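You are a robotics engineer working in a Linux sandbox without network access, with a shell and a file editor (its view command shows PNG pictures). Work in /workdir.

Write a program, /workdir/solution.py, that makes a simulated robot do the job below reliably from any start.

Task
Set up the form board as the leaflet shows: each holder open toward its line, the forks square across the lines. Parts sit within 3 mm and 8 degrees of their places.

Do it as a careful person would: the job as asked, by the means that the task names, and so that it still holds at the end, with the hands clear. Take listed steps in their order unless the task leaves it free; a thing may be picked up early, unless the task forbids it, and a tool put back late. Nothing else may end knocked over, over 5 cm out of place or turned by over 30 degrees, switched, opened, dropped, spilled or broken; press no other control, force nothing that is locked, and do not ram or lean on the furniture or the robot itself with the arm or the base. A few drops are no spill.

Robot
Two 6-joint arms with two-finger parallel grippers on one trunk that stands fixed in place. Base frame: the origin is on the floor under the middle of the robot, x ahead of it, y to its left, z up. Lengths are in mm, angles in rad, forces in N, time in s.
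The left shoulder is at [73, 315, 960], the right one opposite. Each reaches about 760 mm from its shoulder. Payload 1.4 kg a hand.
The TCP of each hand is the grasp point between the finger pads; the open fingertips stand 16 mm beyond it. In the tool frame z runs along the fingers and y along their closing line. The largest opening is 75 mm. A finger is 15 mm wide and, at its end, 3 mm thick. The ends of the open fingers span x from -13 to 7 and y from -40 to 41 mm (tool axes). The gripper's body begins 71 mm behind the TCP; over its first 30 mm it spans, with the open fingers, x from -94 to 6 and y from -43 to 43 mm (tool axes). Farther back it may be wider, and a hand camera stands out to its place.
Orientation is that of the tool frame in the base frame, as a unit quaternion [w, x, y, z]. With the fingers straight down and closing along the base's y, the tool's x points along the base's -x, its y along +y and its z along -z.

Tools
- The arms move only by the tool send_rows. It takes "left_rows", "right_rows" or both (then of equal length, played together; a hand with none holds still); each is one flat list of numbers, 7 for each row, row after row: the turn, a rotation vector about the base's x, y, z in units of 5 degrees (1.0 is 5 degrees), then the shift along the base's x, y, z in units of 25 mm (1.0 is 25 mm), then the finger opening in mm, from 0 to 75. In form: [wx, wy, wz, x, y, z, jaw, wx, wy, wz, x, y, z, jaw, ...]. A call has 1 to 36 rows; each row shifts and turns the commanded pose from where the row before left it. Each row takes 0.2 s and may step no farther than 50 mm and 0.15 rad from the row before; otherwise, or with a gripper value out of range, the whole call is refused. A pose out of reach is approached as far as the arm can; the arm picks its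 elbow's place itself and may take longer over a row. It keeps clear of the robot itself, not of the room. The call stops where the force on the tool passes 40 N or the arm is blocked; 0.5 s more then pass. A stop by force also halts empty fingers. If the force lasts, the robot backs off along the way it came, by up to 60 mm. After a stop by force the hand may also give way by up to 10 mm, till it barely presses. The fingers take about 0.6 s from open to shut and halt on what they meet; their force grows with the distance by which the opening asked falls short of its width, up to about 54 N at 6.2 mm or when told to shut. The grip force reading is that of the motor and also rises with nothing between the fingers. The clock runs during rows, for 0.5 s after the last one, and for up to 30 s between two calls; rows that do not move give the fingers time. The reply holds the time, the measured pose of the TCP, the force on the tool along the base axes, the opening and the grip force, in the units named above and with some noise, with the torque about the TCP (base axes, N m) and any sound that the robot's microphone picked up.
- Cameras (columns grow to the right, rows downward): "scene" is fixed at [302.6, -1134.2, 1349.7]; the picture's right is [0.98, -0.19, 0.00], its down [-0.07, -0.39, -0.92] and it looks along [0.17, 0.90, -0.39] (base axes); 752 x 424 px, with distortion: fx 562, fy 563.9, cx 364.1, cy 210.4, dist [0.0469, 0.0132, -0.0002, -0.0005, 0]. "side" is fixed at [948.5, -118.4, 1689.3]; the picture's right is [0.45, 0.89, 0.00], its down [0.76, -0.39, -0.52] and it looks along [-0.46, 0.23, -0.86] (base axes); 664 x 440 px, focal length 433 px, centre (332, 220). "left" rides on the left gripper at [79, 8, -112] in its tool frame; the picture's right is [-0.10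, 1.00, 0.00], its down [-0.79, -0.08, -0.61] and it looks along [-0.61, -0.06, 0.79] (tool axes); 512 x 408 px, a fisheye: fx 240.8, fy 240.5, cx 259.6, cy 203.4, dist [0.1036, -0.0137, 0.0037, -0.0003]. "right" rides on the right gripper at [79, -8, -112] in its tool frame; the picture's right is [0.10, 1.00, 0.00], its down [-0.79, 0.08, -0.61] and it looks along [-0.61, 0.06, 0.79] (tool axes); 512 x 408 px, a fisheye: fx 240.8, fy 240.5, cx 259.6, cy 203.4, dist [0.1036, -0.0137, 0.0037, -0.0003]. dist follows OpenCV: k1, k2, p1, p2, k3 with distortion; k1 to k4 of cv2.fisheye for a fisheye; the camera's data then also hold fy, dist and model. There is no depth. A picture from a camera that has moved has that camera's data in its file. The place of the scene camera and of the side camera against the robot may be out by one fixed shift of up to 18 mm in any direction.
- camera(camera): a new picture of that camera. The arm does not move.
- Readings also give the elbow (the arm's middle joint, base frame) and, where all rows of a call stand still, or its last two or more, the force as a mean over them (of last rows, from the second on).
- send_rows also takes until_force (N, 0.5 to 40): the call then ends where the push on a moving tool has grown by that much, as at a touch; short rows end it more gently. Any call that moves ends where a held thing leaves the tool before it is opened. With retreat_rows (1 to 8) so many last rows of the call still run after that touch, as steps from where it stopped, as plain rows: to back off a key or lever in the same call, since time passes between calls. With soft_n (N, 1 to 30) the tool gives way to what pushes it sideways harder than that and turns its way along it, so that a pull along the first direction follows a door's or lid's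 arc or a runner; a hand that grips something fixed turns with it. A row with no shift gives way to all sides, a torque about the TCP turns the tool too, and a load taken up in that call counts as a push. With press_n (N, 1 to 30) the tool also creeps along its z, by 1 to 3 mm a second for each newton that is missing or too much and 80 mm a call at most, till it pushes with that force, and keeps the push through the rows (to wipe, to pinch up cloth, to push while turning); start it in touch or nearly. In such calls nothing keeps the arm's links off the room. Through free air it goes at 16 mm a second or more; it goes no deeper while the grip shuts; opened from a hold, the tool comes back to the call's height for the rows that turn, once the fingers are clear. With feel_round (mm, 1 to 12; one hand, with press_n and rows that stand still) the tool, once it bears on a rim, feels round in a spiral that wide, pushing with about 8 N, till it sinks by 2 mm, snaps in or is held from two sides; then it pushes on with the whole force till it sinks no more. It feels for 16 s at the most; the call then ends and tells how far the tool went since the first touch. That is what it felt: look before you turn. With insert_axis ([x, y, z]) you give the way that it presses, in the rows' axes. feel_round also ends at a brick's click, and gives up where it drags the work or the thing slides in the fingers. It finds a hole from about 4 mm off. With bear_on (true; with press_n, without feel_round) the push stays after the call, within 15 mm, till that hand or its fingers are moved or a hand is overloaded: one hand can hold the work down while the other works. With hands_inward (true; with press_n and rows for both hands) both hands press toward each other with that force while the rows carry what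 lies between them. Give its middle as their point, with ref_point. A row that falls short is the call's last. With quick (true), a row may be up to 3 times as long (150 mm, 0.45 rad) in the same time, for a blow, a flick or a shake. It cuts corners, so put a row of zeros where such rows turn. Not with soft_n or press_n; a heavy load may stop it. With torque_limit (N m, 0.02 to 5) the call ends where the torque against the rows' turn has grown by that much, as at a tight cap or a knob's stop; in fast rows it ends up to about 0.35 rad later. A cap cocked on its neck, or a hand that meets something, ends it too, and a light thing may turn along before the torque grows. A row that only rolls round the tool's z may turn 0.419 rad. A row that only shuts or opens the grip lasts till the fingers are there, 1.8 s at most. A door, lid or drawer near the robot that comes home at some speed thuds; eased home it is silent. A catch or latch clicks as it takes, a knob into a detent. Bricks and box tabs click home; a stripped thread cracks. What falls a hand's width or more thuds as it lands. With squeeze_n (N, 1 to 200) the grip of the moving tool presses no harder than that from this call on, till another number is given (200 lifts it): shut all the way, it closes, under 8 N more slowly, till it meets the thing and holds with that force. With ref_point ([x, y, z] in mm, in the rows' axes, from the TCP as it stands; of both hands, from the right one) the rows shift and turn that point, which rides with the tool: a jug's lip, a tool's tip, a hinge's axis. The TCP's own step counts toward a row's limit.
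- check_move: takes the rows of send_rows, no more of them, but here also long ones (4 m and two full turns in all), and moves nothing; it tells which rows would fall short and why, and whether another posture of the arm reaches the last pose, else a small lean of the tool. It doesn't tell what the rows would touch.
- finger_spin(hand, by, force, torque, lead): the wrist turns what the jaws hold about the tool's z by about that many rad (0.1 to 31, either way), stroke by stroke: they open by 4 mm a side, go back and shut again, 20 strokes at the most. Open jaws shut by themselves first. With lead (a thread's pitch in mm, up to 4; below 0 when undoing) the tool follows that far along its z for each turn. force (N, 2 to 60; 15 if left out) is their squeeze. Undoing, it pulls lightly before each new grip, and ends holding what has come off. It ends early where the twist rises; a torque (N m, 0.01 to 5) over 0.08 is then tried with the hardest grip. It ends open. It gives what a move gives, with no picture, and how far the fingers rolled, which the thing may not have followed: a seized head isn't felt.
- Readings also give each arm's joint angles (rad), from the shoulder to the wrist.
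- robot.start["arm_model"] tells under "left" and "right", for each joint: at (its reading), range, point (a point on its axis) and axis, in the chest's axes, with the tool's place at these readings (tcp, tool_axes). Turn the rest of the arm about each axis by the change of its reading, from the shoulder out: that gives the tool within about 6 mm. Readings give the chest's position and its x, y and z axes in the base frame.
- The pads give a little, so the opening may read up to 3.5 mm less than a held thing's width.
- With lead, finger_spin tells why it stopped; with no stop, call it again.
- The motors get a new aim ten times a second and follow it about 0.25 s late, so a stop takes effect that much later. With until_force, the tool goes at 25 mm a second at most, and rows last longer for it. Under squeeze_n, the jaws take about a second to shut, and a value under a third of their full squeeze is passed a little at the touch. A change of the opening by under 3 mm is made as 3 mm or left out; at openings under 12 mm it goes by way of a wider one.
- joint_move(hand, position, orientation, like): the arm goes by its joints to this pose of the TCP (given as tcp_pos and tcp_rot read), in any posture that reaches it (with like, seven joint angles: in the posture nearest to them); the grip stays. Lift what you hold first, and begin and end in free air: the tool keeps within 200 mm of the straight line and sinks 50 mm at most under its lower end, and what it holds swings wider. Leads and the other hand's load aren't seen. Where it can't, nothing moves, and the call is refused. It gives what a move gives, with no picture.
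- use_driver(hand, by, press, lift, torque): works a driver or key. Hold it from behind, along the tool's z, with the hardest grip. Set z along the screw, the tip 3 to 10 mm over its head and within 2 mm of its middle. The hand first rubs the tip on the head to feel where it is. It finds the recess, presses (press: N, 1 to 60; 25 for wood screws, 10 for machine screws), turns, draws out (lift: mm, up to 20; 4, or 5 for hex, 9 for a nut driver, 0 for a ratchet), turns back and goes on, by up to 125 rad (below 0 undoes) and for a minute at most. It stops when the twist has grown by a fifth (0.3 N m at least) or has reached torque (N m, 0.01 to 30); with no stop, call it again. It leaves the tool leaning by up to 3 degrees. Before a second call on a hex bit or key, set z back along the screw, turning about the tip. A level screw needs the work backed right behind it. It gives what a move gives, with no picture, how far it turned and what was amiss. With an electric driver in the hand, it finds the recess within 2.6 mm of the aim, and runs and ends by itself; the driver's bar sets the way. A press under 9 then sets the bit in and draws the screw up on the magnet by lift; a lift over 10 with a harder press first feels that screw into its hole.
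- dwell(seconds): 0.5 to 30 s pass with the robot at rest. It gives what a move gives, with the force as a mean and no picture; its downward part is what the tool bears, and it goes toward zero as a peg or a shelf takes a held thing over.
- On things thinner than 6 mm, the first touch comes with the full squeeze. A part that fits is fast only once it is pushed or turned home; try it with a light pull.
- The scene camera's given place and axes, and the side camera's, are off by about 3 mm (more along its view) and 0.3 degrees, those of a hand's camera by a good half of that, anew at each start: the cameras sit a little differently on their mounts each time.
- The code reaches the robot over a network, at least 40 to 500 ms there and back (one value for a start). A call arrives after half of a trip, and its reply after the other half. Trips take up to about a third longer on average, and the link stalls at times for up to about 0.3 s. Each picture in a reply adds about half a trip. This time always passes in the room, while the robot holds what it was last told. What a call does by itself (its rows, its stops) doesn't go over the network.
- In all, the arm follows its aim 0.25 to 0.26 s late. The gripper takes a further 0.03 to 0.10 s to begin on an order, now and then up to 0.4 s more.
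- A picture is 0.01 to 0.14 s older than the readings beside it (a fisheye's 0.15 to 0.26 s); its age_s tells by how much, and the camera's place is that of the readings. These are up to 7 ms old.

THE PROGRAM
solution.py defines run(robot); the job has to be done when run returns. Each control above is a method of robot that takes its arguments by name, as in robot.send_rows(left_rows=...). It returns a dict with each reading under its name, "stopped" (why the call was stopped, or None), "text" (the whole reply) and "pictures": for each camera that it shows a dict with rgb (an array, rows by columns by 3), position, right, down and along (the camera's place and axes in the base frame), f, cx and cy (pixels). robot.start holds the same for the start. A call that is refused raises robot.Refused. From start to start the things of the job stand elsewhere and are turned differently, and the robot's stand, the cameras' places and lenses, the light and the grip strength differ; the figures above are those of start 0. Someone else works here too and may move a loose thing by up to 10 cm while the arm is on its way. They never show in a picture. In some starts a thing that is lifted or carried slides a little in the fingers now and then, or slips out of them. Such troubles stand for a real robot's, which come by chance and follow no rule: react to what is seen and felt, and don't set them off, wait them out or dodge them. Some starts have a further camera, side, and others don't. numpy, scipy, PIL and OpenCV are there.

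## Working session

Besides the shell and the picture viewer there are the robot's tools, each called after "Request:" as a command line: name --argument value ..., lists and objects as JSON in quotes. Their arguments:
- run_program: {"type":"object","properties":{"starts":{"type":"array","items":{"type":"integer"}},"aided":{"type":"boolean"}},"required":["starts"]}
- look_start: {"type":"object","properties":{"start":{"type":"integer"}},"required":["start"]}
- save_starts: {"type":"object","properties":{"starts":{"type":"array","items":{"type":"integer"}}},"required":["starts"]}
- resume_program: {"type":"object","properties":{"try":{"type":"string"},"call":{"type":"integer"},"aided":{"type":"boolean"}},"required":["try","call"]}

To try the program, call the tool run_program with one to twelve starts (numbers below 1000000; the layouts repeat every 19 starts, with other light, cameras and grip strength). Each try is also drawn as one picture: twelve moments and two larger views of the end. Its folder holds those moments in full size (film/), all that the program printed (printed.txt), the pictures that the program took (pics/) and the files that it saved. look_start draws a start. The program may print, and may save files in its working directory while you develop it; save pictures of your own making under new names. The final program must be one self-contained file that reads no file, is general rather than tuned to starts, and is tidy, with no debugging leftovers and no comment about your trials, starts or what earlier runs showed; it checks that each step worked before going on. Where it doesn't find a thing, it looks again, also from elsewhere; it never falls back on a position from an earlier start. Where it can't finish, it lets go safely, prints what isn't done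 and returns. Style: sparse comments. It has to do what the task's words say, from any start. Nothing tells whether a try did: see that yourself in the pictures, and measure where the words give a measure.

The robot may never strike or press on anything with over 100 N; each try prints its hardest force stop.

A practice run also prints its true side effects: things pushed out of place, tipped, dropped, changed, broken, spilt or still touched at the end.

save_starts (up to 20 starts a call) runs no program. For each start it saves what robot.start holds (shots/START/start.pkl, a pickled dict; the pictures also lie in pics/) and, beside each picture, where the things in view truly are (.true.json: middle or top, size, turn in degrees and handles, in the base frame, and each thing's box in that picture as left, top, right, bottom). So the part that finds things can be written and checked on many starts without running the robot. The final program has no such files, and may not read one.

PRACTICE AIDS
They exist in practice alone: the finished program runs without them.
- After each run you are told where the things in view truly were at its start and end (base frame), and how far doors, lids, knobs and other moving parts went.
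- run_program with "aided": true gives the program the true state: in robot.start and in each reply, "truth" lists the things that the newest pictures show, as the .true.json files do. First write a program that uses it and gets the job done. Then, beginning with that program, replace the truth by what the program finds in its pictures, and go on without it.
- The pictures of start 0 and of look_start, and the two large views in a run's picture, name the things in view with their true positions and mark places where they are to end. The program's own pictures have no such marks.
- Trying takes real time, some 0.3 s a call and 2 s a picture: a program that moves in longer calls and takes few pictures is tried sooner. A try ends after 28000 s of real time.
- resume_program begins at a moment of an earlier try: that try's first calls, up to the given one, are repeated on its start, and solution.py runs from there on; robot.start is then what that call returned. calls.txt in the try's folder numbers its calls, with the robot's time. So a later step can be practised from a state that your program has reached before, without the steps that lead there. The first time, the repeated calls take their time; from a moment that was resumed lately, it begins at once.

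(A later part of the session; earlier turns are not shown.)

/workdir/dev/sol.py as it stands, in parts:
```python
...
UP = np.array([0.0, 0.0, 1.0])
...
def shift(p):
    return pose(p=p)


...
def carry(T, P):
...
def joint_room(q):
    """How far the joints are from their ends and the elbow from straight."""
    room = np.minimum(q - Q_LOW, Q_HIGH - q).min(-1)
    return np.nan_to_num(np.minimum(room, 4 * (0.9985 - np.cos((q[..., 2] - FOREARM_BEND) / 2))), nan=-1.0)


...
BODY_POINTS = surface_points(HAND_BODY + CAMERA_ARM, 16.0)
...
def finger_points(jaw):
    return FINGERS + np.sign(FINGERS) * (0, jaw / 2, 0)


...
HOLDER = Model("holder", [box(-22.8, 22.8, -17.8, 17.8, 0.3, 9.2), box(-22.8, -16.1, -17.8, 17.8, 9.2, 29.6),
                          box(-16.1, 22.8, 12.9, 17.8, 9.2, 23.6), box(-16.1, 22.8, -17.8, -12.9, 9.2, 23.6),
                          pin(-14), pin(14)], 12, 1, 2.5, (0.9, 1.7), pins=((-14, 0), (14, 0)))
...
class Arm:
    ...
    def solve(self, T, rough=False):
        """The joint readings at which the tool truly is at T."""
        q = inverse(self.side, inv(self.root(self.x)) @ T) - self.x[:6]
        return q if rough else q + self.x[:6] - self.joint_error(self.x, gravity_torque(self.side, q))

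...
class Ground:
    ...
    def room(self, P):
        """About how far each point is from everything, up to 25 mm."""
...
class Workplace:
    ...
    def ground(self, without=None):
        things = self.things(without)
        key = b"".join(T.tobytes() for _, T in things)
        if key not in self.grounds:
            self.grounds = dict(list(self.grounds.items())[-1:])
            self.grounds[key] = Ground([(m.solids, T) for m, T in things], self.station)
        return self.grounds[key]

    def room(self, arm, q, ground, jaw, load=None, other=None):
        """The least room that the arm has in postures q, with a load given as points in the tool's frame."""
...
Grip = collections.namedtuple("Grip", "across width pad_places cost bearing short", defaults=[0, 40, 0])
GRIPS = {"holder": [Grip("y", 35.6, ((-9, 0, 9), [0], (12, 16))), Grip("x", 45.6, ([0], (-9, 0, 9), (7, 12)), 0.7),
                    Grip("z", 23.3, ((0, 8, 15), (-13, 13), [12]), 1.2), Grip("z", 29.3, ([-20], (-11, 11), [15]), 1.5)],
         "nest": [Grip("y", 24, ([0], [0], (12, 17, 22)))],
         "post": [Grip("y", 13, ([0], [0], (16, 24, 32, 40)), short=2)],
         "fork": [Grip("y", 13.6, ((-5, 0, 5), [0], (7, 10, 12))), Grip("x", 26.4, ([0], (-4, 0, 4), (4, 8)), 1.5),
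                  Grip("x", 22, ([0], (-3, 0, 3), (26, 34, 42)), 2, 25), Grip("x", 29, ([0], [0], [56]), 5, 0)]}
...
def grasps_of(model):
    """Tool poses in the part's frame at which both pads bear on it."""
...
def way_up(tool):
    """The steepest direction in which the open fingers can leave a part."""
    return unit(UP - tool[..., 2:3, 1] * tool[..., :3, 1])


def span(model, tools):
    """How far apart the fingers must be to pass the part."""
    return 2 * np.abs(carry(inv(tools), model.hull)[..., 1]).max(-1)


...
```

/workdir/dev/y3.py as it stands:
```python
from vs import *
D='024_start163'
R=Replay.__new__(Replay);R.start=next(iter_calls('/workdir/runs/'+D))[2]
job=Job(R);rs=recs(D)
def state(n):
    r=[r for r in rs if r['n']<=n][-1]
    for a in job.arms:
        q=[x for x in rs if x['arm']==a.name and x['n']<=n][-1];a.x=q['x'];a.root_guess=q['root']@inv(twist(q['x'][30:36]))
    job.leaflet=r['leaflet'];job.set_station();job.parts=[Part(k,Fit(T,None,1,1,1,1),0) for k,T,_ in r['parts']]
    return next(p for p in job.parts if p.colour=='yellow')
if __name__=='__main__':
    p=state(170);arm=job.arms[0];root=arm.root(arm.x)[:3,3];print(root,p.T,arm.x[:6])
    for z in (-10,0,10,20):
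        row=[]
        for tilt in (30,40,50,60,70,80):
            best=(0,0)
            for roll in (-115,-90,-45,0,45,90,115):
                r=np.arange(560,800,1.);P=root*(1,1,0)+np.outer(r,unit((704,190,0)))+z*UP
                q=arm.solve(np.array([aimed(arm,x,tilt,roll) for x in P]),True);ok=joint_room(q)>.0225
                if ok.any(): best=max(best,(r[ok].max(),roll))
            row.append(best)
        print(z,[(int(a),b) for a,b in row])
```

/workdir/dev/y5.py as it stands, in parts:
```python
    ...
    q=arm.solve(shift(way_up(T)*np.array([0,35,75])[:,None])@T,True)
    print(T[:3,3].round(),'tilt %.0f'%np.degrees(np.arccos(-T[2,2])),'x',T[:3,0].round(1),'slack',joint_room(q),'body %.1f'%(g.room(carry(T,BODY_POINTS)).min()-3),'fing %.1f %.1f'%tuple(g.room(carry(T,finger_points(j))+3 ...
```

```bash
cd /workdir/dev && cat > y6.py <<'EOF'
from y3 import *
p=state(212);g=job.ground(p);arm=job.arms[0];print(p.centre,p.T)
GRIPS['holder']=[Grip("z",23.3,((0,8,15),(-13,13),[12]),1.2,10,0),Grip("z",23.3,((8,),(-15,15),[12]),1.2,10,4),Grip("z", 29.3, ([-20], (-11, 11), [15]), 1.5)];grasps_of.cache_clear();gr=grasps_of(HOLDER)
for G,c in zip(gr.tools,gr.costs):
    T=p.T@G
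    if T[2,2]>-.2 or T[0,2]<.6: continue
    q=arm.solve(shift(way_up(T)*np.array([0,35,75])[:,None])@T,True)
    if not np.isfinite(q[0]).all() or joint_room(q[0])<-.3: continue
    print(T[:3,3].round(),'tilt %.0f'%np.degrees(np.arccos(-T[2,2])),'x',T[:3,0].round(1),'y',T[:3,1].round(2),'q',q[0],'slack',joint_room(q),'body %.1f'%(g.room(carry(T,BODY_POINTS)).min()-3),'fing %.1f %.1f'%tuple(g.room(carry(T,finger_points(j+span(HOLDER,G)))+3*UP).min() for j in (0,11)),span(HOLDER,G).round())
EOF
OMP_NUM_THREADS=1 python3 y6.py; grep -hE "DRAG|dragged|=== yellow|inspected yellow" /workdir/runs/020*/log.txt /workdir/runs/021_start106/log.txt | sed -E 's/ +/ /g' | cut -c1-150 | head -40
```

```text
[195.37 -96.45   5.46] [[  0.1   -0.93   0.35 191.17]
 [  0.99   0.12   0.03 -96.76]
 [ -0.06   0.35   0.94  -5.78]
 [  0.     0.     0.     1.  ]]
[179. -91.  12.] tilt 76 x [ 0.6  0.7 -0.3] y [0.35 0.03 0.94] q [0.45 1.63 0.5  0.07 2.78 1.89] slack [0.03 0.14 0.09] body -31.1 fing -22.6 -27.8 52.0
[178. -92.  12.] tilt 75 x [ 0.6  0.8 -0.2] y [0.35 0.03 0.94] q [ 0.43  1.47  0.87 -0.24  2.64  1.78] slack [0.19 0.25 0.23] body -30.7 fing -20.7 -25.9 52.0
[178. -93.  12.] tilt 73 x [ 0.4  0.9 -0.2] y [0.35 0.03 0.94] q [ 0.39  1.39  1.05 -0.41  2.48  1.72] slack [0.32 0.32 0.31] body -17.6 fing -19.0 -24.2 52.0
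[178. -94.  12.] tilt 72 x [ 0.3  0.9 -0.2] y [0.35 0.03 0.94] q [ 0.36  1.34  1.16 -0.52  2.32  1.68] slack [0.38 0.37 0.36] body -10.0 fing -17.6 -22.7 52.0
[178. -98.  12.] tilt 73 x [ 0.6 -0.8 -0.2] y [-0.35 -0.03 -0.94] q [ 0.18  1.32  1.25 -0.69  1.11 -1.55] slack [0.5  0.51 0.51] body -12.3 fing -19.3 -24.5 52.0
[178. -97.  12.] tilt 72 x [ 0.5 -0.9 -0.2] y [-0.35 -0.03 -0.94] q [ 0.22  1.3   1.28 -0.7   1.28 -1.54] slack [0.52 0.52 0.53] body -10.3 fing -17.9 -23.0 52.0
[178. -96.  12.] tilt 71 x [ 0.4 -0.9 -0.1] y [-0.35 -0.03 -0.94] q [ 0.27  1.3   1.28 -0.69  1.45 -1.53] slack [0.52 0.54 0.54] body -8.7 fing -16.6 -21.8 52.0
[178. -96.  12.] tilt 70 x [ 0.3 -1.  -0.1] y [-0.35 -0.03 -0.94] q [ 0.31  1.31  1.25 -0.66  1.62 -1.51] slack [0.49 0.55 0.56] body -7.6 fing -15.7 -20.9 52.0
[178. -95.  12.] tilt 70 x [ 0.1 -1.  -0. ] y [-0.35 -0.03 -0.94] q [ 0.35  1.34  1.18 -0.61  1.79 -1.5 ] slack [0.43 0.57 0.58] body -6.8 fing -15.1 -20.3 52.0
[178. -94.  12.] tilt 69 x [ 0. -1.  0.] y [-0.35 -0.03 -0.94] q [ 0.39  1.39  1.08 -0.53  1.96 -1.48] slack [0.34 0.59 0.6 ] body -8.4 fing -14.8 -20.0 52.0
[178. -93.  12.] tilt 70 x [-0.1 -1.   0.1] y [-0.35 -0.03 -0.94] q [ 0.42  1.46  0.92 -0.42  2.12 -1.45] slack [0.22 0.47 0.63] body -13.2 fing -17.0 -22.2 52.0
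[178. -93.  12.] tilt 70 x [-0.2 -1.   0.1] y [-0.35 -0.03 -0.94] q [ 0.45  1.58  0.67 -0.26  2.27 -1.43] slack [0.08 0.33 0.61] body -18.3 fing -21.3 -26.5 52.0
[179. -84.  11.] tilt 75 x [ 0.6  0.8 -0.2] y [0.35 0.03 0.94] q [ 0.44  1.49  0.81 -0.2   2.65  1.8 ] slack [0.16 0.24 0.21] body -31.2 fing -21.2 -26.4 52.0
[175. -81.  13.] tilt 76 x [ 0.6  0.7 -0.3] y [0.35 0.03 0.94] q [0.47 1.66 0.42 0.15 2.8  1.92] slack [0.01 0.1  0.05] body -33.6 fing -21.5 -26.7 52.0
[174. -82.  13.] tilt 75 x [ 0.6  0.8 -0.2] y [0.35 0.03 0.94] q [ 0.45  1.47  0.86 -0.21  2.65  1.8 ] slack [0.18 0.23 0.2 ] body -18.8 fing -19.5 -24.6 52.0
[174. -83.  13.] tilt 73 x [ 0.4  0.9 -0.2] y [0.35 0.03 0.94] q [ 0.41  1.38  1.05 -0.39  2.5   1.73] slack [0.32 0.31 0.29] body -20.4 fing -17.7 -22.8 52.0
[173. -84.  13.] tilt 72 x [ 0.3  0.9 -0.2] y [0.35 0.03 0.94] q [ 0.38  1.33  1.17 -0.52  2.33  1.69] slack [0.37 0.36 0.34] body -8.5 fing -16.2 -21.3 52.0
[173. -85.  14.] tilt 70 x [ 0.2  1.  -0.1] y [0.35 0.03 0.94] q [ 0.34  1.3   1.25 -0.6   2.17  1.65] slack [0.4  0.4  0.39] body -7.0 fing -14.9 -20.1 52.0
[173. -87.  14.] tilt 70 x [ 0.1  1.  -0.1] y [0.35 0.03 0.94] q [ 0.29  1.28  1.3  -0.65  2.    1.63] slack [0.43 0.42 0.42] body -5.8 fing -14.0 -19.2 52.0
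[173. -88.  14.] tilt 69 x [-0.  1. -0.] y [0.35 0.03 0.94] q [ 0.25  1.28  1.31 -0.67  1.82  1.61] slack [0.45 0.45 0.44] body -5.2 fing -13.5 -18.6 52.0
[173. -89.  14.] tilt 70 x [-0.1  1.   0. ] y [0.35 0.03 0.94] q [ 0.2   1.3   1.28 -0.68  1.65  1.59] slack [0.47 0.47 0.46] body -7.7 fing -13.2 -18.4 52.0
[175. -93.  13.] tilt 75 x [ 0.7 -0.7 -0.2] y [-0.35 -0.03 -0.94] q [ 0.15  1.34  1.22 -0.67  0.95 -1.56] slack [0.46 0.5  0.5 ] body -13.4 fing -19.8 -25.0 52.0
[174. -92.  13.] tilt 73 x [ 0.6 -0.8 -0.2] y [-0.35 -0.03 -0.94] q [ 0.19  1.31  1.28 -0.7   1.12 -1.55] slack [0.51 0.51 0.52] body -11.0 fing -18.0 -23.2 52.0
[174. -91.  13.] tilt 72 x [ 0.5 -0.9 -0.2] y [-0.35 -0.03 -0.94] q [ 0.24  1.29  1.31 -0.71  1.29 -1.53] slack [0.52 0.53 0.53] body -8.9 fing -16.4 -21.6 52.0
[173. -90.  14.] tilt 71 x [ 0.4 -0.9 -0.1] y [-0.35 -0.03 -0.94] q [ 0.28  1.29  1.3  -0.7   1.47 -1.52] slack [0.54 0.54 0.55] body -7.2 fing -15.1 -20.3 52.0
[173. -89.  14.] tilt 70 x [ 0.3 -1.  -0.1] y [-0.35 -0.03 -0.94] q [ 0.33  1.3   1.27 -0.67  1.64 -1.51] slack [0.51 0.56 0.57] body -6.0 fing -14.2 -19.3 52.0
[173. -87.  14.] tilt 70 x [ 0.1 -1.  -0. ] y [-0.35 -0.03 -0.94] q [ 0.37  1.33  1.2  -0.61  1.81 -1.49] slack [0.45 0.58 0.59] body -5.3 fing -13.5 -18.7 52.0
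[173. -86.  14.] tilt 69 x [ 0. -1.  0.] y [-0.35 -0.03 -0.94] q [ 0.41  1.38  1.09 -0.53  1.97 -1.47] slack [0.35 0.6  0.61] body -6.8 fing -13.3 -18.4 52.0
[173. -85.  14.] tilt 70 x [-0.1 -1.   0.1] y [-0.35 -0.03 -0.94] q [ 0.44  1.45  0.93 -0.42  2.13 -1.45] slack [0.23 0.48 0.64] body -11.6 fing -15.5 -20.6 52.0
[173. -83.  13.] tilt 70 x [-0.2 -1.   0.1] y [-0.35 -0.03 -0.94] q [ 0.47  1.57  0.67 -0.25  2.29 -1.42] slack [0.09 0.33 0.61] body -16.8 fing -19.8 -24.9 52.0
[ 200. -121.    7.] tilt 72 x [-0.5  0.9  0.2] y [0.35 0.03 0.94] q [ 0.03  1.61  0.67 -0.36  1.1   1.53] slack [0.09 0.35 0.54] body -19.7 fing -25.8 -30.9 58.0
[ 179. -112.   15.] tilt 76 x [ 0.6  0.7 -0.3] y [0.35 0.03 0.94] q [ 0.42  1.54  0.7  -0.08  2.76  1.84] slack [0.1  0.19 0.15] body -13.4 fing -22.0 -27.2 58.0
[45] inspected yellow [204.4 -59.8 -2.1] tilt 88 yaw 82.9 [1.01 0.65 0.53 0.12 3. ] err [-0.8 -0.3 -0.2] tilt 88/90 dyaw -0.1 
[45] === DRAG yellow [204.41 -59.83 -2.08] [-25.93 -56.69 0. ] [ 0.42 -0.53 0.74 198.1 -0.89 -0.39 0.22 -48.14 0.18 -0.75 -0.64 27.87]
[56] dragged [-17.91 -44.03 0. ] [6.1 3.5 1.8]
[61] inspected yellow [ 190. -103.9 -1.9] tilt 88 yaw 84.5 [1.14 0.74 0.58 0.09 2. ] err [-0.2 -0.5 -0. ] tilt 88/90 dyaw 0.5 
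[61] === DRAG yellow [ 190.01 -103.9 -1.9 ] [-13.35 -96.84 0. ] [ -0.18 0.64 0.75 184.7 0.98 0.07 0.18 -95.59 0.06 0.77 -0.64 28.18]
[74] dragged [-11.24 -82.47 0. ] [1.2 2.5 3.2]
[79] inspected yellow [ 182.7 -179. -1.9] tilt 89 yaw -102.1 [1.02 0.61 0.6 0.01 2. ] err [-0.4 -0.2 0. ] tilt 89/90 dyaw 178.9 
[79] === yellow [ 182 -179 -1] tilt 89 right cost 34.8 tool tilt 48 grasp at [ 0. -9. 7.] dir [0. 0.7 0.7] y [-1. 0. 0.] RELAY [-150. -434. -2.] t 221
[81] === yellow [ 186 -178 -1] tilt 89 right cost 32.2 tool tilt 48 grasp at [0. 9. 7.] dir [-0. -0.7 0.7] y [ 1. -0. 0.] RELAY [ -53. -188. 18.] t 22
[94] inspected yellow [ 186.8 -180.5 -2. ] tilt 89 yaw -104.8 [1.06 0.65 0.58 0.02 2. ] err [-0.2 -0.4 -0.1] tilt 89/90 dyaw 179.2 
[94] === DRAG yellow [ 186.83 -180.52 -1.98] [ -11.46 -108.98 0. ] [ -0.07 0.7 0.71 179.41 1. 0.01 0.09 -170.21 0.06 0.72 -0.7 28.61]
[107] dragged [ -9.25 -94.49 0. ] [7.3 0.7 4.1]
[112] inspected yellow [ 179.2 -260.5 -1.8] tilt 88 yaw 69.4 [0.92 0.54 0.57 0.03 2. ] err [ 0.3 -0.1 0. ] tilt 88/90 dyaw -0.6 
[112] === yellow [ 179 -260 -1] tilt 88 right cost 27.2 tool tilt 47 grasp at [0. 9. 7.] dir [-0. -0.7 0.7] y [ 1. -0. 0.] RELAY [-168. -455. -2.] t 2
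[114] === DRAG yellow [ 179.08 -260.72 -2.2 ] [-27.16 -31.51 0. ] [ 0.06 -0.69 0.72 177.63 -1. -0.08 0.01 -247.77 0.06 -0.72 -0.7 28.49]
[123] dragged [-19.59 -20.88 -0. ] [5.2 0.9 3.6]
[128] inspected yellow [ 170.9 -267.1 -1.7] tilt 89 yaw 71.8 [1.11 0.64 0.69 0.1 2. ] err [-1.1 0.2 0.2] tilt 89/90 dyaw -0.2 
[128] === DRAG yellow [ 170.86 -267.07 -1.72] [-19.95 -26.02 -0. ] [ 0.06 0.75 0.66 169.58 1. -0.08 -0. -257.75 0.05 0.66 -0.75 29.86]
[137] dragged [-10.84 -14.47 0. ] [6.9 0.3 2. ]
[142] inspected yellow [ 163.5 -280.8 -1.3] tilt 88 yaw 70.1 [0.98 0.56 0.61 0.04 2. ] err [-0.4 0.6 0.5] tilt 88/90 dyaw 0.1 
[142] === yellow [ 163 -280 -1] tilt 88 right cost 9.5 tool tilt 47 grasp at [0. 9. 7.] dir [-0. -0.7 0.7] y [ 1. -0. 0.] RELAY [-110. -52. 18.] t 350
[161] inspected yellow [-102.5 -62.1 17.8] tilt 90 yaw 34.2 [1.03 0.63 0.61 0.1 2. ] err [ 0.1 0.4 -0.2] tilt 90/90 dyaw -0.8 
[161] === yellow [-102 -62 17] tilt 90 right cost 2.9 tool tilt 38 grasp at [ 0. 9. 12.] dir [-0. -0.8 -0.6] y [ 1. -0. 0.] DIRECT [ -90. -202. 0.] t 
[180] inspected yellow [ -89.8 -202.1 12. ] tilt 0 yaw 90.1 [1.14 0.68 0.86 0.25 2. ] err [ 0.1 -0.1 -0.2] tilt 0/0 dyaw 0.1 SITS
[37] inspected yellow [204.5 -59.9 -2. ] tilt 88 yaw 82.5 [1.09 0.72 0.57 0.1 2. ] err [-0.7 -0.3 -0.1] tilt 88/90 dyaw -0.5 
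[37] === DRAG yellow [204.51 -59.85 -2.02] [-25.92 -56.7 0. ] [ 0.42 -0.53 0.74 198.45 -0.89 -0.39 0.22 -48.2 0.18 -0.75 -0.64 27.9 ]
[49] dragged [-18.28 -44.38 0. ] [7.4 4. 1.2]
[54] inspected yellow [ 189.9 -103.7 -2.1] tilt 89 yaw 83.1 [1.17 0.76 0.59 0.15 2. ] err [-0.3 -0.2 -0.2] tilt 89/90 dyaw -0.9 
[54] === DRAG yellow [ 189.92 -103.66 -2.09] [-12.93 -93.9 0. ] [ -0.18 0.64 0.75 182.55 0.98 0.07 0.18 -95.21 0.06 0.77 -0.64 27.93]
[67] dragged [ -9.43 -79.57 0. ] [7.7 1.9 2.4]
[72] inspected yellow [ 184.4 -170.4 -1.9] tilt 89 yaw 78.1 [1.06 0.68 0.6 0.1 2. ] err [-0.7 -0.6 -0. ] tilt 89/90 dyaw -0.9 
[72] === yellow [ 184 -170 -1] tilt 89 right cost 32.2 tool tilt 47 grasp at [0. 9. 7.] dir [-0. -0.7 0.7] y [ 1. -0. 0.] RELAY [-130. -458. -2.] t 20
[84] inspected yellow [ 191.5 -168.4 -2. ] tilt 89 yaw 91.1 [1.04 0.64 0.55 0.1 2. ] err [-0.7 -0.5 -0.1] tilt 89/90 dyaw -0.9 
[84] === DRAG yellow [ 191.5 -168.37 -2. ] [ -17.26 -108.12 0. ] [ -0.09 0.64 0.76 184.53 0.99 0.01 0.11 -158.72 0.06 0.77 -0.64 27.98]
[96] dragged [-13.75 -94.23 0. ] [6.1 0.1 2.4]
[101] inspected yellow [ 181.5 -256.7 -1.7] tilt 88 yaw 86.3 [1. 0.59 0.64 0.1 2. ] err [-0.7 -0.4 0.2] tilt 88/90 dyaw -0.7 
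[101] === yellow [ 181 -256 -1] tilt 88 right cost 9.6 tool tilt 47 grasp at [0. 9. 7.] dir [-0. -0.7 0.7] y [ 1. -0. 0.] RELAY [-109. -35. 18.] t 261
[120] inspected yellow [-115.1 -25.3 18. ] tilt 89 yaw -151.7 [1.13 0.69 0.67 0.1 2. ] err [-0.1 -1. -0.1] tilt 89/90 dyaw 0.3 
[120] === yellow [-115 -25 17] tilt 89 right cost 2.8 tool tilt 37 grasp at [ 0. 9. 12.] dir [-0. -0.8 -0.6] y [ 1. -0. 0.] DIRECT [ -90. -202. 0.] t 
[139] inspected yellow [ -90. -201.7 11.7] tilt 0 yaw 88.7 [1.09 0.61 0.75 0.19 2. ] err [-0. 0.3 -0.5] tilt 0/0 dyaw -0.3 SITS
```

```bash
cd /workdir && wc -l src/* && cat build.py
```

```text
   234 src/10_base.py
   125 src/20_station.py
   131 src/25_parts.py
   200 src/30_view.py
   322 src/40_arm.py
    54 src/45_ground.py
   291 src/50_finding.py
   141 src/60_workplace.py
   318 src/65_lookout.py
   255 src/70_planning.py
   272 src/80_handling.py
   120 src/90_job.py
  2463 total
import glob,sys
src=''.join(open(f).read() for f in sorted(glob.glob('/workdir/src/*.py')))
dev=open('/workdir/dev/harness.py').read()
open('/workdir/dev/sol.py','w').write(src+dev)
if sys.argv[1:]==['final']:
    open('/workdir/solution.py','w').write(''.join(l for l in src.splitlines(True) if not l.rstrip().endswith('#dev')))
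elif len(sys.argv)>1:
    open('/workdir/solution.py','w').write(src+dev+''.join('\n'+open(f).read() for f in sys.argv[1:] if f!='dev'))
```

```bash
cd /workdir && cat src/70_planning*
```

```text
# ---------------------------------------------------------------- grasps and moves

Grasps = collections.namedtuple("Grasps", "tools widths costs")
Hold = collections.namedtuple("Hold", "arm part H")
Step = collections.namedtuple("Step", "cost part arm grasp pick opening target")
PAD_MIDDLE = np.array([1.0, 0, 6])
PAD = np.array([(x, 0, z) for z in np.arange(-11, 15.0, 2) for x in np.arange(5.5, -3 - 0.71 * (15.5 - z), -2)])
ACROSS = {"y": np.eye(3), "x": rot(UP * PI / 2), "z": rot((PI / 2, 0, 0))}
# the line on which the fingers close, the width there, where the pads' middle may be, a cost, the least area borne,
# and how far short of that place the pads stay
Grip = collections.namedtuple("Grip", "across width pad_places cost bearing short", defaults=[0, 40, 0])
GRIPS = {"holder": [Grip("y", 35.6, ((-9, 0, 9), [0], (12, 16))), Grip("x", 45.6, ([0], (-9, 0, 9), (7, 12)), 0.7),
                    Grip("z", 23.3, ((0, 8, 15), (-13, 13), [12]), 1.2), Grip("z", 29.3, ([-20], (-11, 11), [15]), 1.5)],
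         "nest": [Grip("y", 24, ([0], [0], (12, 17, 22)))],
         "post": [Grip("y", 13, ([0], [0], (16, 24, 32, 40)), short=2)],
         "fork": [Grip("y", 13.6, ((-5, 0, 5), [0], (7, 10, 12))), Grip("x", 26.4, ([0], (-4, 0, 4), (4, 8)), 1.5),
                  Grip("x", 22, ([0], (-3, 0, 3), (26, 34, 42)), 2, 25), Grip("x", 29, ([0], [0], [56]), 5, 0)]}
# per kind: which way of the part points down when it lies still, and about how many more moves it then needs
RESTS = {"holder": [((0, 0, -1), 1), ((0, 0.67, -0.74), 1), ((0, -0.67, -0.74), 1), ((-1, 0, 0), 2), ((0, 1, 0), 2), ((0, -1, 0), 2)],
         "nest": [((1, 0, 0), 2)], "post": [((1, 0, 0), 2)], "fork": [((0, 1, 0.05), 3), ((1, 0, -0.1), 2)]}


@functools.cache
def grasps_of(model):
    """Tool poses in the part's frame at which both pads bear on it."""
    found = []
    for across, width, points, extra, bearing, short in GRIPS[model.kind]:
        flips = (0, PI) if model.symmetry == 1 else (0,)
        for p, flip, pitch in itertools.product(itertools.product(*points), flips, np.arange(48) * PI / 24):
            G = pose(ACROSS[across] @ rot(UP * flip) @ rot((0, pitch, 0)) @ FINGERS_DOWN, p) @ shift(-PAD_MIDDLE - short * UP)
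            x, y, z = carry(inv(G), model.points).T
            behind_finger = (np.abs(y) > width / 2 + 1) & (z < 17.5) & (x < 8.5) & (x > -5 - np.minimum(15.5 - z, 60))
            if z.min() < -56 or (behind_finger.any() and model is not POST):
                continue
            pads = [carry(G, PAD + (0, s * (width / 2 - 0.8), 0)) for s in (1, -1)]
            borne = min((distance(model.solids, P) < 0) @ np.where(PAD[:, 2] > 0, 4, 1.5) for P in pads)
            if borne >= bearing:
                found.append((G, width, extra + 50 / max(borne, 25) + 2 * behind_finger.any()))
    return Grasps(*map(np.array, zip(*found)))


@functools.cache
def rests_of(model):
    facets = ConvexHull(model.hull).equations
    best = [facets[(facets[:, :3] @ unit(down)).argmax()] for down, _ in RESTS[model.kind]]
    return [(pose(align(f[:3], -UP), -f[3] * UP), moves) for f, (_, moves) in zip(best, RESTS[model.kind])]


def spins(model, T):
    """The poses that are the same as T for this part."""
    if model.symmetry == 0 and abs(T[2, 2]) < 0.99:
        T = T @ turn(UP * np.arctan2(T[2, 1], T[2, 0]))
    return T @ turn(UP * np.linspace(0, 2 * PI, model.symmetry or 24, endpoint=False)[:, None])


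def way_up(tool):
    """The steepest direction in which the open fingers can leave a part."""
    return unit(UP - tool[..., 2:3, 1] * tool[..., :3, 1])


def span(model, tools):
    """How far apart the fingers must be to pass the part."""
    return 2 * np.abs(carry(inv(tools), model.hull)[..., 1]).max(-1)


def free_slide(P, heading, ground):
    """How far a part with points P can slide that way on level ground, up to 110 mm."""
    lengths = np.arange(3, 116, 3.0)
    slid = P + lengths[:, None, None] * heading
    free = (ground.top(slid) - slid[..., 2]).max(1) < 3
    free &= np.abs(ground.top(slid.mean(1)) - ground.top(P.mean(0))) < 2
    return 3.0 * (np.logical_and.accumulate(free).sum() - 1)


def pressing_spot(P, heading):
    """Where on its top to press a part so that it slides that way, and the friction at which it would tip instead."""
    top, foot = (P[np.abs(P[:, 2] - z) < 1.2] for z in (P[:, 2].max(), P[:, 2].min()))
    rims = [ConvexHull(np.vstack([Q[:, :2] + d for d in 0.1 * np.eye(3, 2)])).equations for Q in (top, foot)]
    depths = -(top[:, :2] @ rims[0][:, :2].T + rims[0][:, 2]).max(1)
    spots = top[depths >= min(depths.max(), 8)]
    ahead = rims[1][rims[1][:, :2] @ heading[:2] > 0]
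    lever = (-(spots[:, :2] @ ahead[:, :2].T + ahead[:, 2] + 3) / (ahead[:, :2] @ heading[:2])).min(1)
    best = (lever - np.abs((spots - foot.mean(0)) @ np.cross(UP, heading))).argmax()
    return spots[best], lever[best] / np.ptp(P[:, 2])


class Planner(Lookout):
    def strain(self, arm, tools, spans, ground, picking, lenient=False):
        """How awkward each tool pose is (inf if it can't be used), and the opening to use there."""
        cost, opening = np.full(len(tools), np.inf), np.zeros(len(tools))
        least = 1.5 if lenient or (self.hold and not picking) else 3
        k = np.flatnonzero((tools[:, 2, 2] < -0.3) & (np.abs(tools[:, 2, 1]) < 0.8))
        for bad_arm, bad in self.failed_poses:
            if bad_arm is arm:
                k = k[norm(untwist(inv(bad) @ tools[k]) * np.repeat([1 / 0.2, 1 / 12], 3)) > 1] if len(k) else k
        if len(k):
            q = arm.solve(shift(way_up(tools[k]) * np.array([0, 35, 75])[:, None, None]) @ tools[k], rough=True)
            slack = joint_room(q)
            ok = slack[:2].min(0) > 0.015 * least
            k, q, slack = k[ok], q[0, ok], slack[:, ok]
        if not len(k):
            return cost, opening
        T = tools[k]
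        links = arm.links(q)[1][:, 5:]
        room = np.min([ground.room(carry(T, BODY_POINTS)).min(1) - 3, ground.link_room(links).min(1), arm.own_room(q)], axis=0)
        base = (0.7 * ramp(slack[:2].min(0), 0.3, 0.045) + 0.5 * (slack[2] < 0.03) + 0.04 * np.maximum(12 - room, 0) ** 2
                + 0.6 * angle(T[:, :3, 2], -UP) ** 2 + 1.5 * T[:, 2, 1] ** 2)
        k, T, base = k[room >= least], T[room >= least], base[room >= least]

        def finger_room(jaw):
            aside = np.sign(FINGERS[:, 1:2]) * (jaw[:, None, None] / 2 * T[:, None, :3, 1])
            return ground.room(carry(T, FINGERS) + aside + 3 * UP).min(1, initial=99)

        shut = finger_room(spans[k])
        for gap, extra in ((22, 0), (11, 0.8)) if picking else ((12, 0), (7, 0.5)):
            jaw = np.minimum(spans[k] + gap, 75)
            room = np.minimum(shut, finger_room(jaw))
            value = np.where(room >= least, base + extra + 0.07 * np.maximum(8 - room, 0) ** 2, np.inf)
            opening[k] = np.where(value < cost[k], jaw, opening[k])
            cost[k] = np.minimum(value, cost[k])
        return cost, opening

    def options(self, arm, model, T, grasps, ground, picking, askew=0):
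        """For each grasp on the part at T: its cost, the tool's pose and the opening. Askew, the fingers straighten the part."""
        tools = spins(model, T)[:, None] @ grasps
        if askew:
            ways = np.c_[np.cos(np.arange(12) * PI / 6), np.zeros(12), np.sin(np.arange(12) * PI / 6)]
            skews = shift(PAD_MIDDLE) @ turn(askew * ways) @ shift(-PAD_MIDDLE)
            tools = (tools @ skews[:, None, None]).reshape(-1, len(grasps), 4, 4)
        spans = np.broadcast_to(span(model, grasps) * (1 + 0.7 * askew), tools.shape[:2])
        cost, opening = (x.reshape(spans.shape) for x in self.strain(arm, tools.reshape(-1, 4, 4), spans.ravel(), ground, picking))
        best = cost.argmin(0), np.arange(len(grasps))
        return cost[best], tools[best], opening[best]

    def is_free(self, model, T, ground, gap=3):
        P = carry(T, model.few_points)
        return ground.room(P + (np.maximum(P[:, 2:], self.station.top(P)[:, None] + gap + 1) - P[:, 2:]) * UP).min() >= gap

    def waysides(self, part, ground, count):
        """Poses in which the part could wait, each with a cost and about how many more moves it then needs."""
        model, found = part.model, []
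        if len(model.pins) == 1:
            holes = SPARE_HOLES + [p[:2] for p in NEST_PLACES + POST_PLACES + FORK_PLACES] + HOLDER_HOLES
            seats = [place_pose((*h, yaw)) for h in holes for yaw in range(0, 180, 30 if model.symmetry else 180)]
        else:
            seats = [place_pose((x, y, yaw + more)) for x, y, yaw in HOLDER_PLACES.values() for more in (0, 180)]
        found = [(T, 0.0 if norm(T[:2, 3] - SPARE_HOLES).min() < 1 else 0.4, 1) for T in seats if self.is_free(model, T, ground, 6)]
        wanted, rests = len(found) + count, rests_of(model)
        for _ in range(30 * count):
            rest, moves = rests[self.random.integers(len(rests))]
            T = turn(UP * self.random.uniform(0, 2 * PI)) @ rest
            at = self.random.uniform((-170, -470, 0), (90, 470, 0))
            at[2] = self.station.top(at)
            T = shift(at - carry(T, model.centre) * (1, 1, 0)) @ T
            P = carry(T, model.few_points)
            feet = P[P[:, 2] < at[2] + 3]
            level = np.abs(self.station.top(at + 1.3 * (P - at)) - at[2]).max() < 0.5 and TABLE - 1 < at[2] < (-10 if model is NEST else 1)
            if level and HOLES.query(feet[:, :2])[0].min() > 11 and self.is_free(model, T, ground, 12):
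                found.append((T, 1.5 if T[2, 2] > 0.99 else 0.8, moves))
            if len(found) == wanted:
                break
        return found

    def picks(self, part, ground, hold=None):
        """Per arm: the grasps that can be had now, with their costs, tool poses and openings."""
        if hold:
            return {hold.arm: (inv(hold.H)[None], np.zeros(1), [None], [None])}
        grasps, found = grasps_of(part.model), {}
        for askew in (0, 0.2, 0.35, 0.5):
            for arm in self.arms:
                cost, tools, openings = self.options(arm, part.model, part.T, grasps.tools, ground, True, askew)
                k = np.flatnonzero(np.isfinite(cost))
                if len(k):
                    found[arm] = grasps.tools[k], (cost + grasps.costs)[k] + 10 * askew, tools[k], openings[k]
            if sum(len(x[1]) for x in found.values()) > 2 * (askew > 0):
                break
        return found

    def best_step(self, part, picks, target, ground):
        steps = [Step(np.inf, part, *[None] * 5)]
        for arm, (grasps, costs, tools, openings) in picks.items():
            total = costs + self.options(arm, part.model, target, grasps, ground, False)[0]
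            k = total.argmin()
            steps.append(Step(total[k], part, arm, grasps[k], tools[k], openings[k], target))
        return min(steps, key=lambda s: s.cost)

    def some(self, costs, count):
        """Indices of a few cheap entries, not all alike."""
        order = np.argsort(costs + self.random.uniform(0, 2.5, len(costs)))[:count]
        return order[np.isfinite(costs[order])]

    def relay(self, part, goal, picks, ground, count):
        """The best first step by way of a wayside."""
        model, grasps, lasts = part.model, grasps_of(part.model), {}
        few = 60 if model.symmetry else 14
        picks = {arm: tuple(np.asarray(x)[k] for x in pick) for arm, pick in picks.items() for k in [self.some(pick[1], few)]}
        for arm in self.arms:
            costs = self.options(arm, model, goal, grasps.tools, ground, False)[0] + grasps.costs
            k = self.some(costs, 2 * few)
            if len(k):
                lasts[arm] = grasps.tools[k], costs[k]
        best = Step(np.inf, part, *[None] * 5)
        for T, extra, moves in self.waysides(part, ground, count) if lasts else []:
            if part.T is not None and np.all(np.less(model.apart(T, part.T), (15, 0.3))):
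                continue
            step = self.best_step(part, picks, T, ground)
            if step.cost + extra + 3 < best.cost:
                rest = min((costs + self.options(arm, model, T, tools, ground, True)[0]).min() for arm, (tools, costs) in lasts.items())
                far = min(norm((T[:3, 3] - arm.root(arm.x)[:3, 3])[:2]) for arm in lasts)
                total = step.cost + extra + 3 + min(rest, 8 + 6 * moves + abs(far - 380) / 60)
                best = min(best, step._replace(cost=total), key=lambda s: s.cost)
        return best

    def plan(self, parts, goal, hold=None):
        """The next step towards having one of the parts at the goal, or None."""
        steps, picks = [], {}
        for part in parts:
            ground = self.ground(part)
            if self.is_free(part.model, goal, ground, 1.5):
                picks[part] = self.picks(part, ground, hold)
                steps.append(self.best_step(part, picks[part], goal, ground))
        easiest = sorted((p for p in picks if picks[p]), key=lambda p: min(x[1].min() for x in picks[p].values()) + 2 * p.failures)
        for part, count, good in [(p, 50, 5) for p in easiest[:1]] + [(p, 250, 17) for p in easiest[:2]]:
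            if min(s.cost for s in steps) > good + 2 * part.relays:
                step = self.relay(part, goal, picks[part], self.ground(part), count)
                steps.append(step._replace(cost=step.cost + 2 * part.relays))
        return min((s for s in steps if np.isfinite(s.cost)), key=lambda s: s.cost + 2 * s.part.failures, default=None)

    def graspable(self, model, T, skews):
        """Whether a part at T could be gripped if no other part were near."""
        return any(np.isfinite(self.options(arm, model, T, grasps_of(model).tools, self.station, True, askew)[0]).any()
                   for askew in skews for arm in self.arms)

    def plan_drag(self, part):
        """An arm and the tool poses with which a fingertip on a far part's top draws it nearer, or None."""
        model, ground, P = part.model, self.ground(part), carry(part.T, part.model.points)
        arm = min(self.arms, key=lambda a: norm((part.centre - a.root(a.x)[:3, 3])[:2]))
        root, slides = arm.root(arm.x)[:3, 3], []
        for heading in rot(UP * rad(np.arange(-90, 90, 4.0))[:, None]) @ unit((root - part.centre) * (1, 1, 0)):
            way = heading * min(free_slide(P, heading, ground), heading @ (root - part.centre))
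            before, after = (max(norm((part.centre + d - root)[:2]), 520) for d in (0, way))
            if after < before - 2:
                spot, steadiness = pressing_spot(P, heading)
                slides.append((min(before - after, 30) * np.clip(steadiness, 0.3, 1) ** 3, spot, way))
        tilt, roll = np.mgrid[0:1.2:0.08, -1.8:1.9:0.15].reshape(2, -1, 1)
        R = rot(tilt * (0, -1, 0)) @ rot(UP * roll) @ FINGERS_DOWN
        leanings = pose(R, np.zeros(3)) @ shift(-FINGERS[(R[:, 2] @ FINGERS.T).argmin(1)])
        for _, spot, way in sorted(slides, key=lambda s: -s[0]):
            spots = np.linspace(spot, spot + way, int(norm(way) / 14) + 2)
            tools = pose(rot(UP * np.arctan2(*(spots - root)[:, 1::-1].T)[:, None]), spots)[:, None] @ leanings
            costs = self.strain(arm, (shift(-4 * UP) @ tools).reshape(-1, 4, 4), np.zeros(tools.size // 16), ground, False, True)[0]
            costs = costs.reshape(len(spots), -1).max(0) + 6 * np.abs(R[:, 2, 0])
            if np.isfinite(costs).any():
                return arm, tools[:, costs.argmin()]
```

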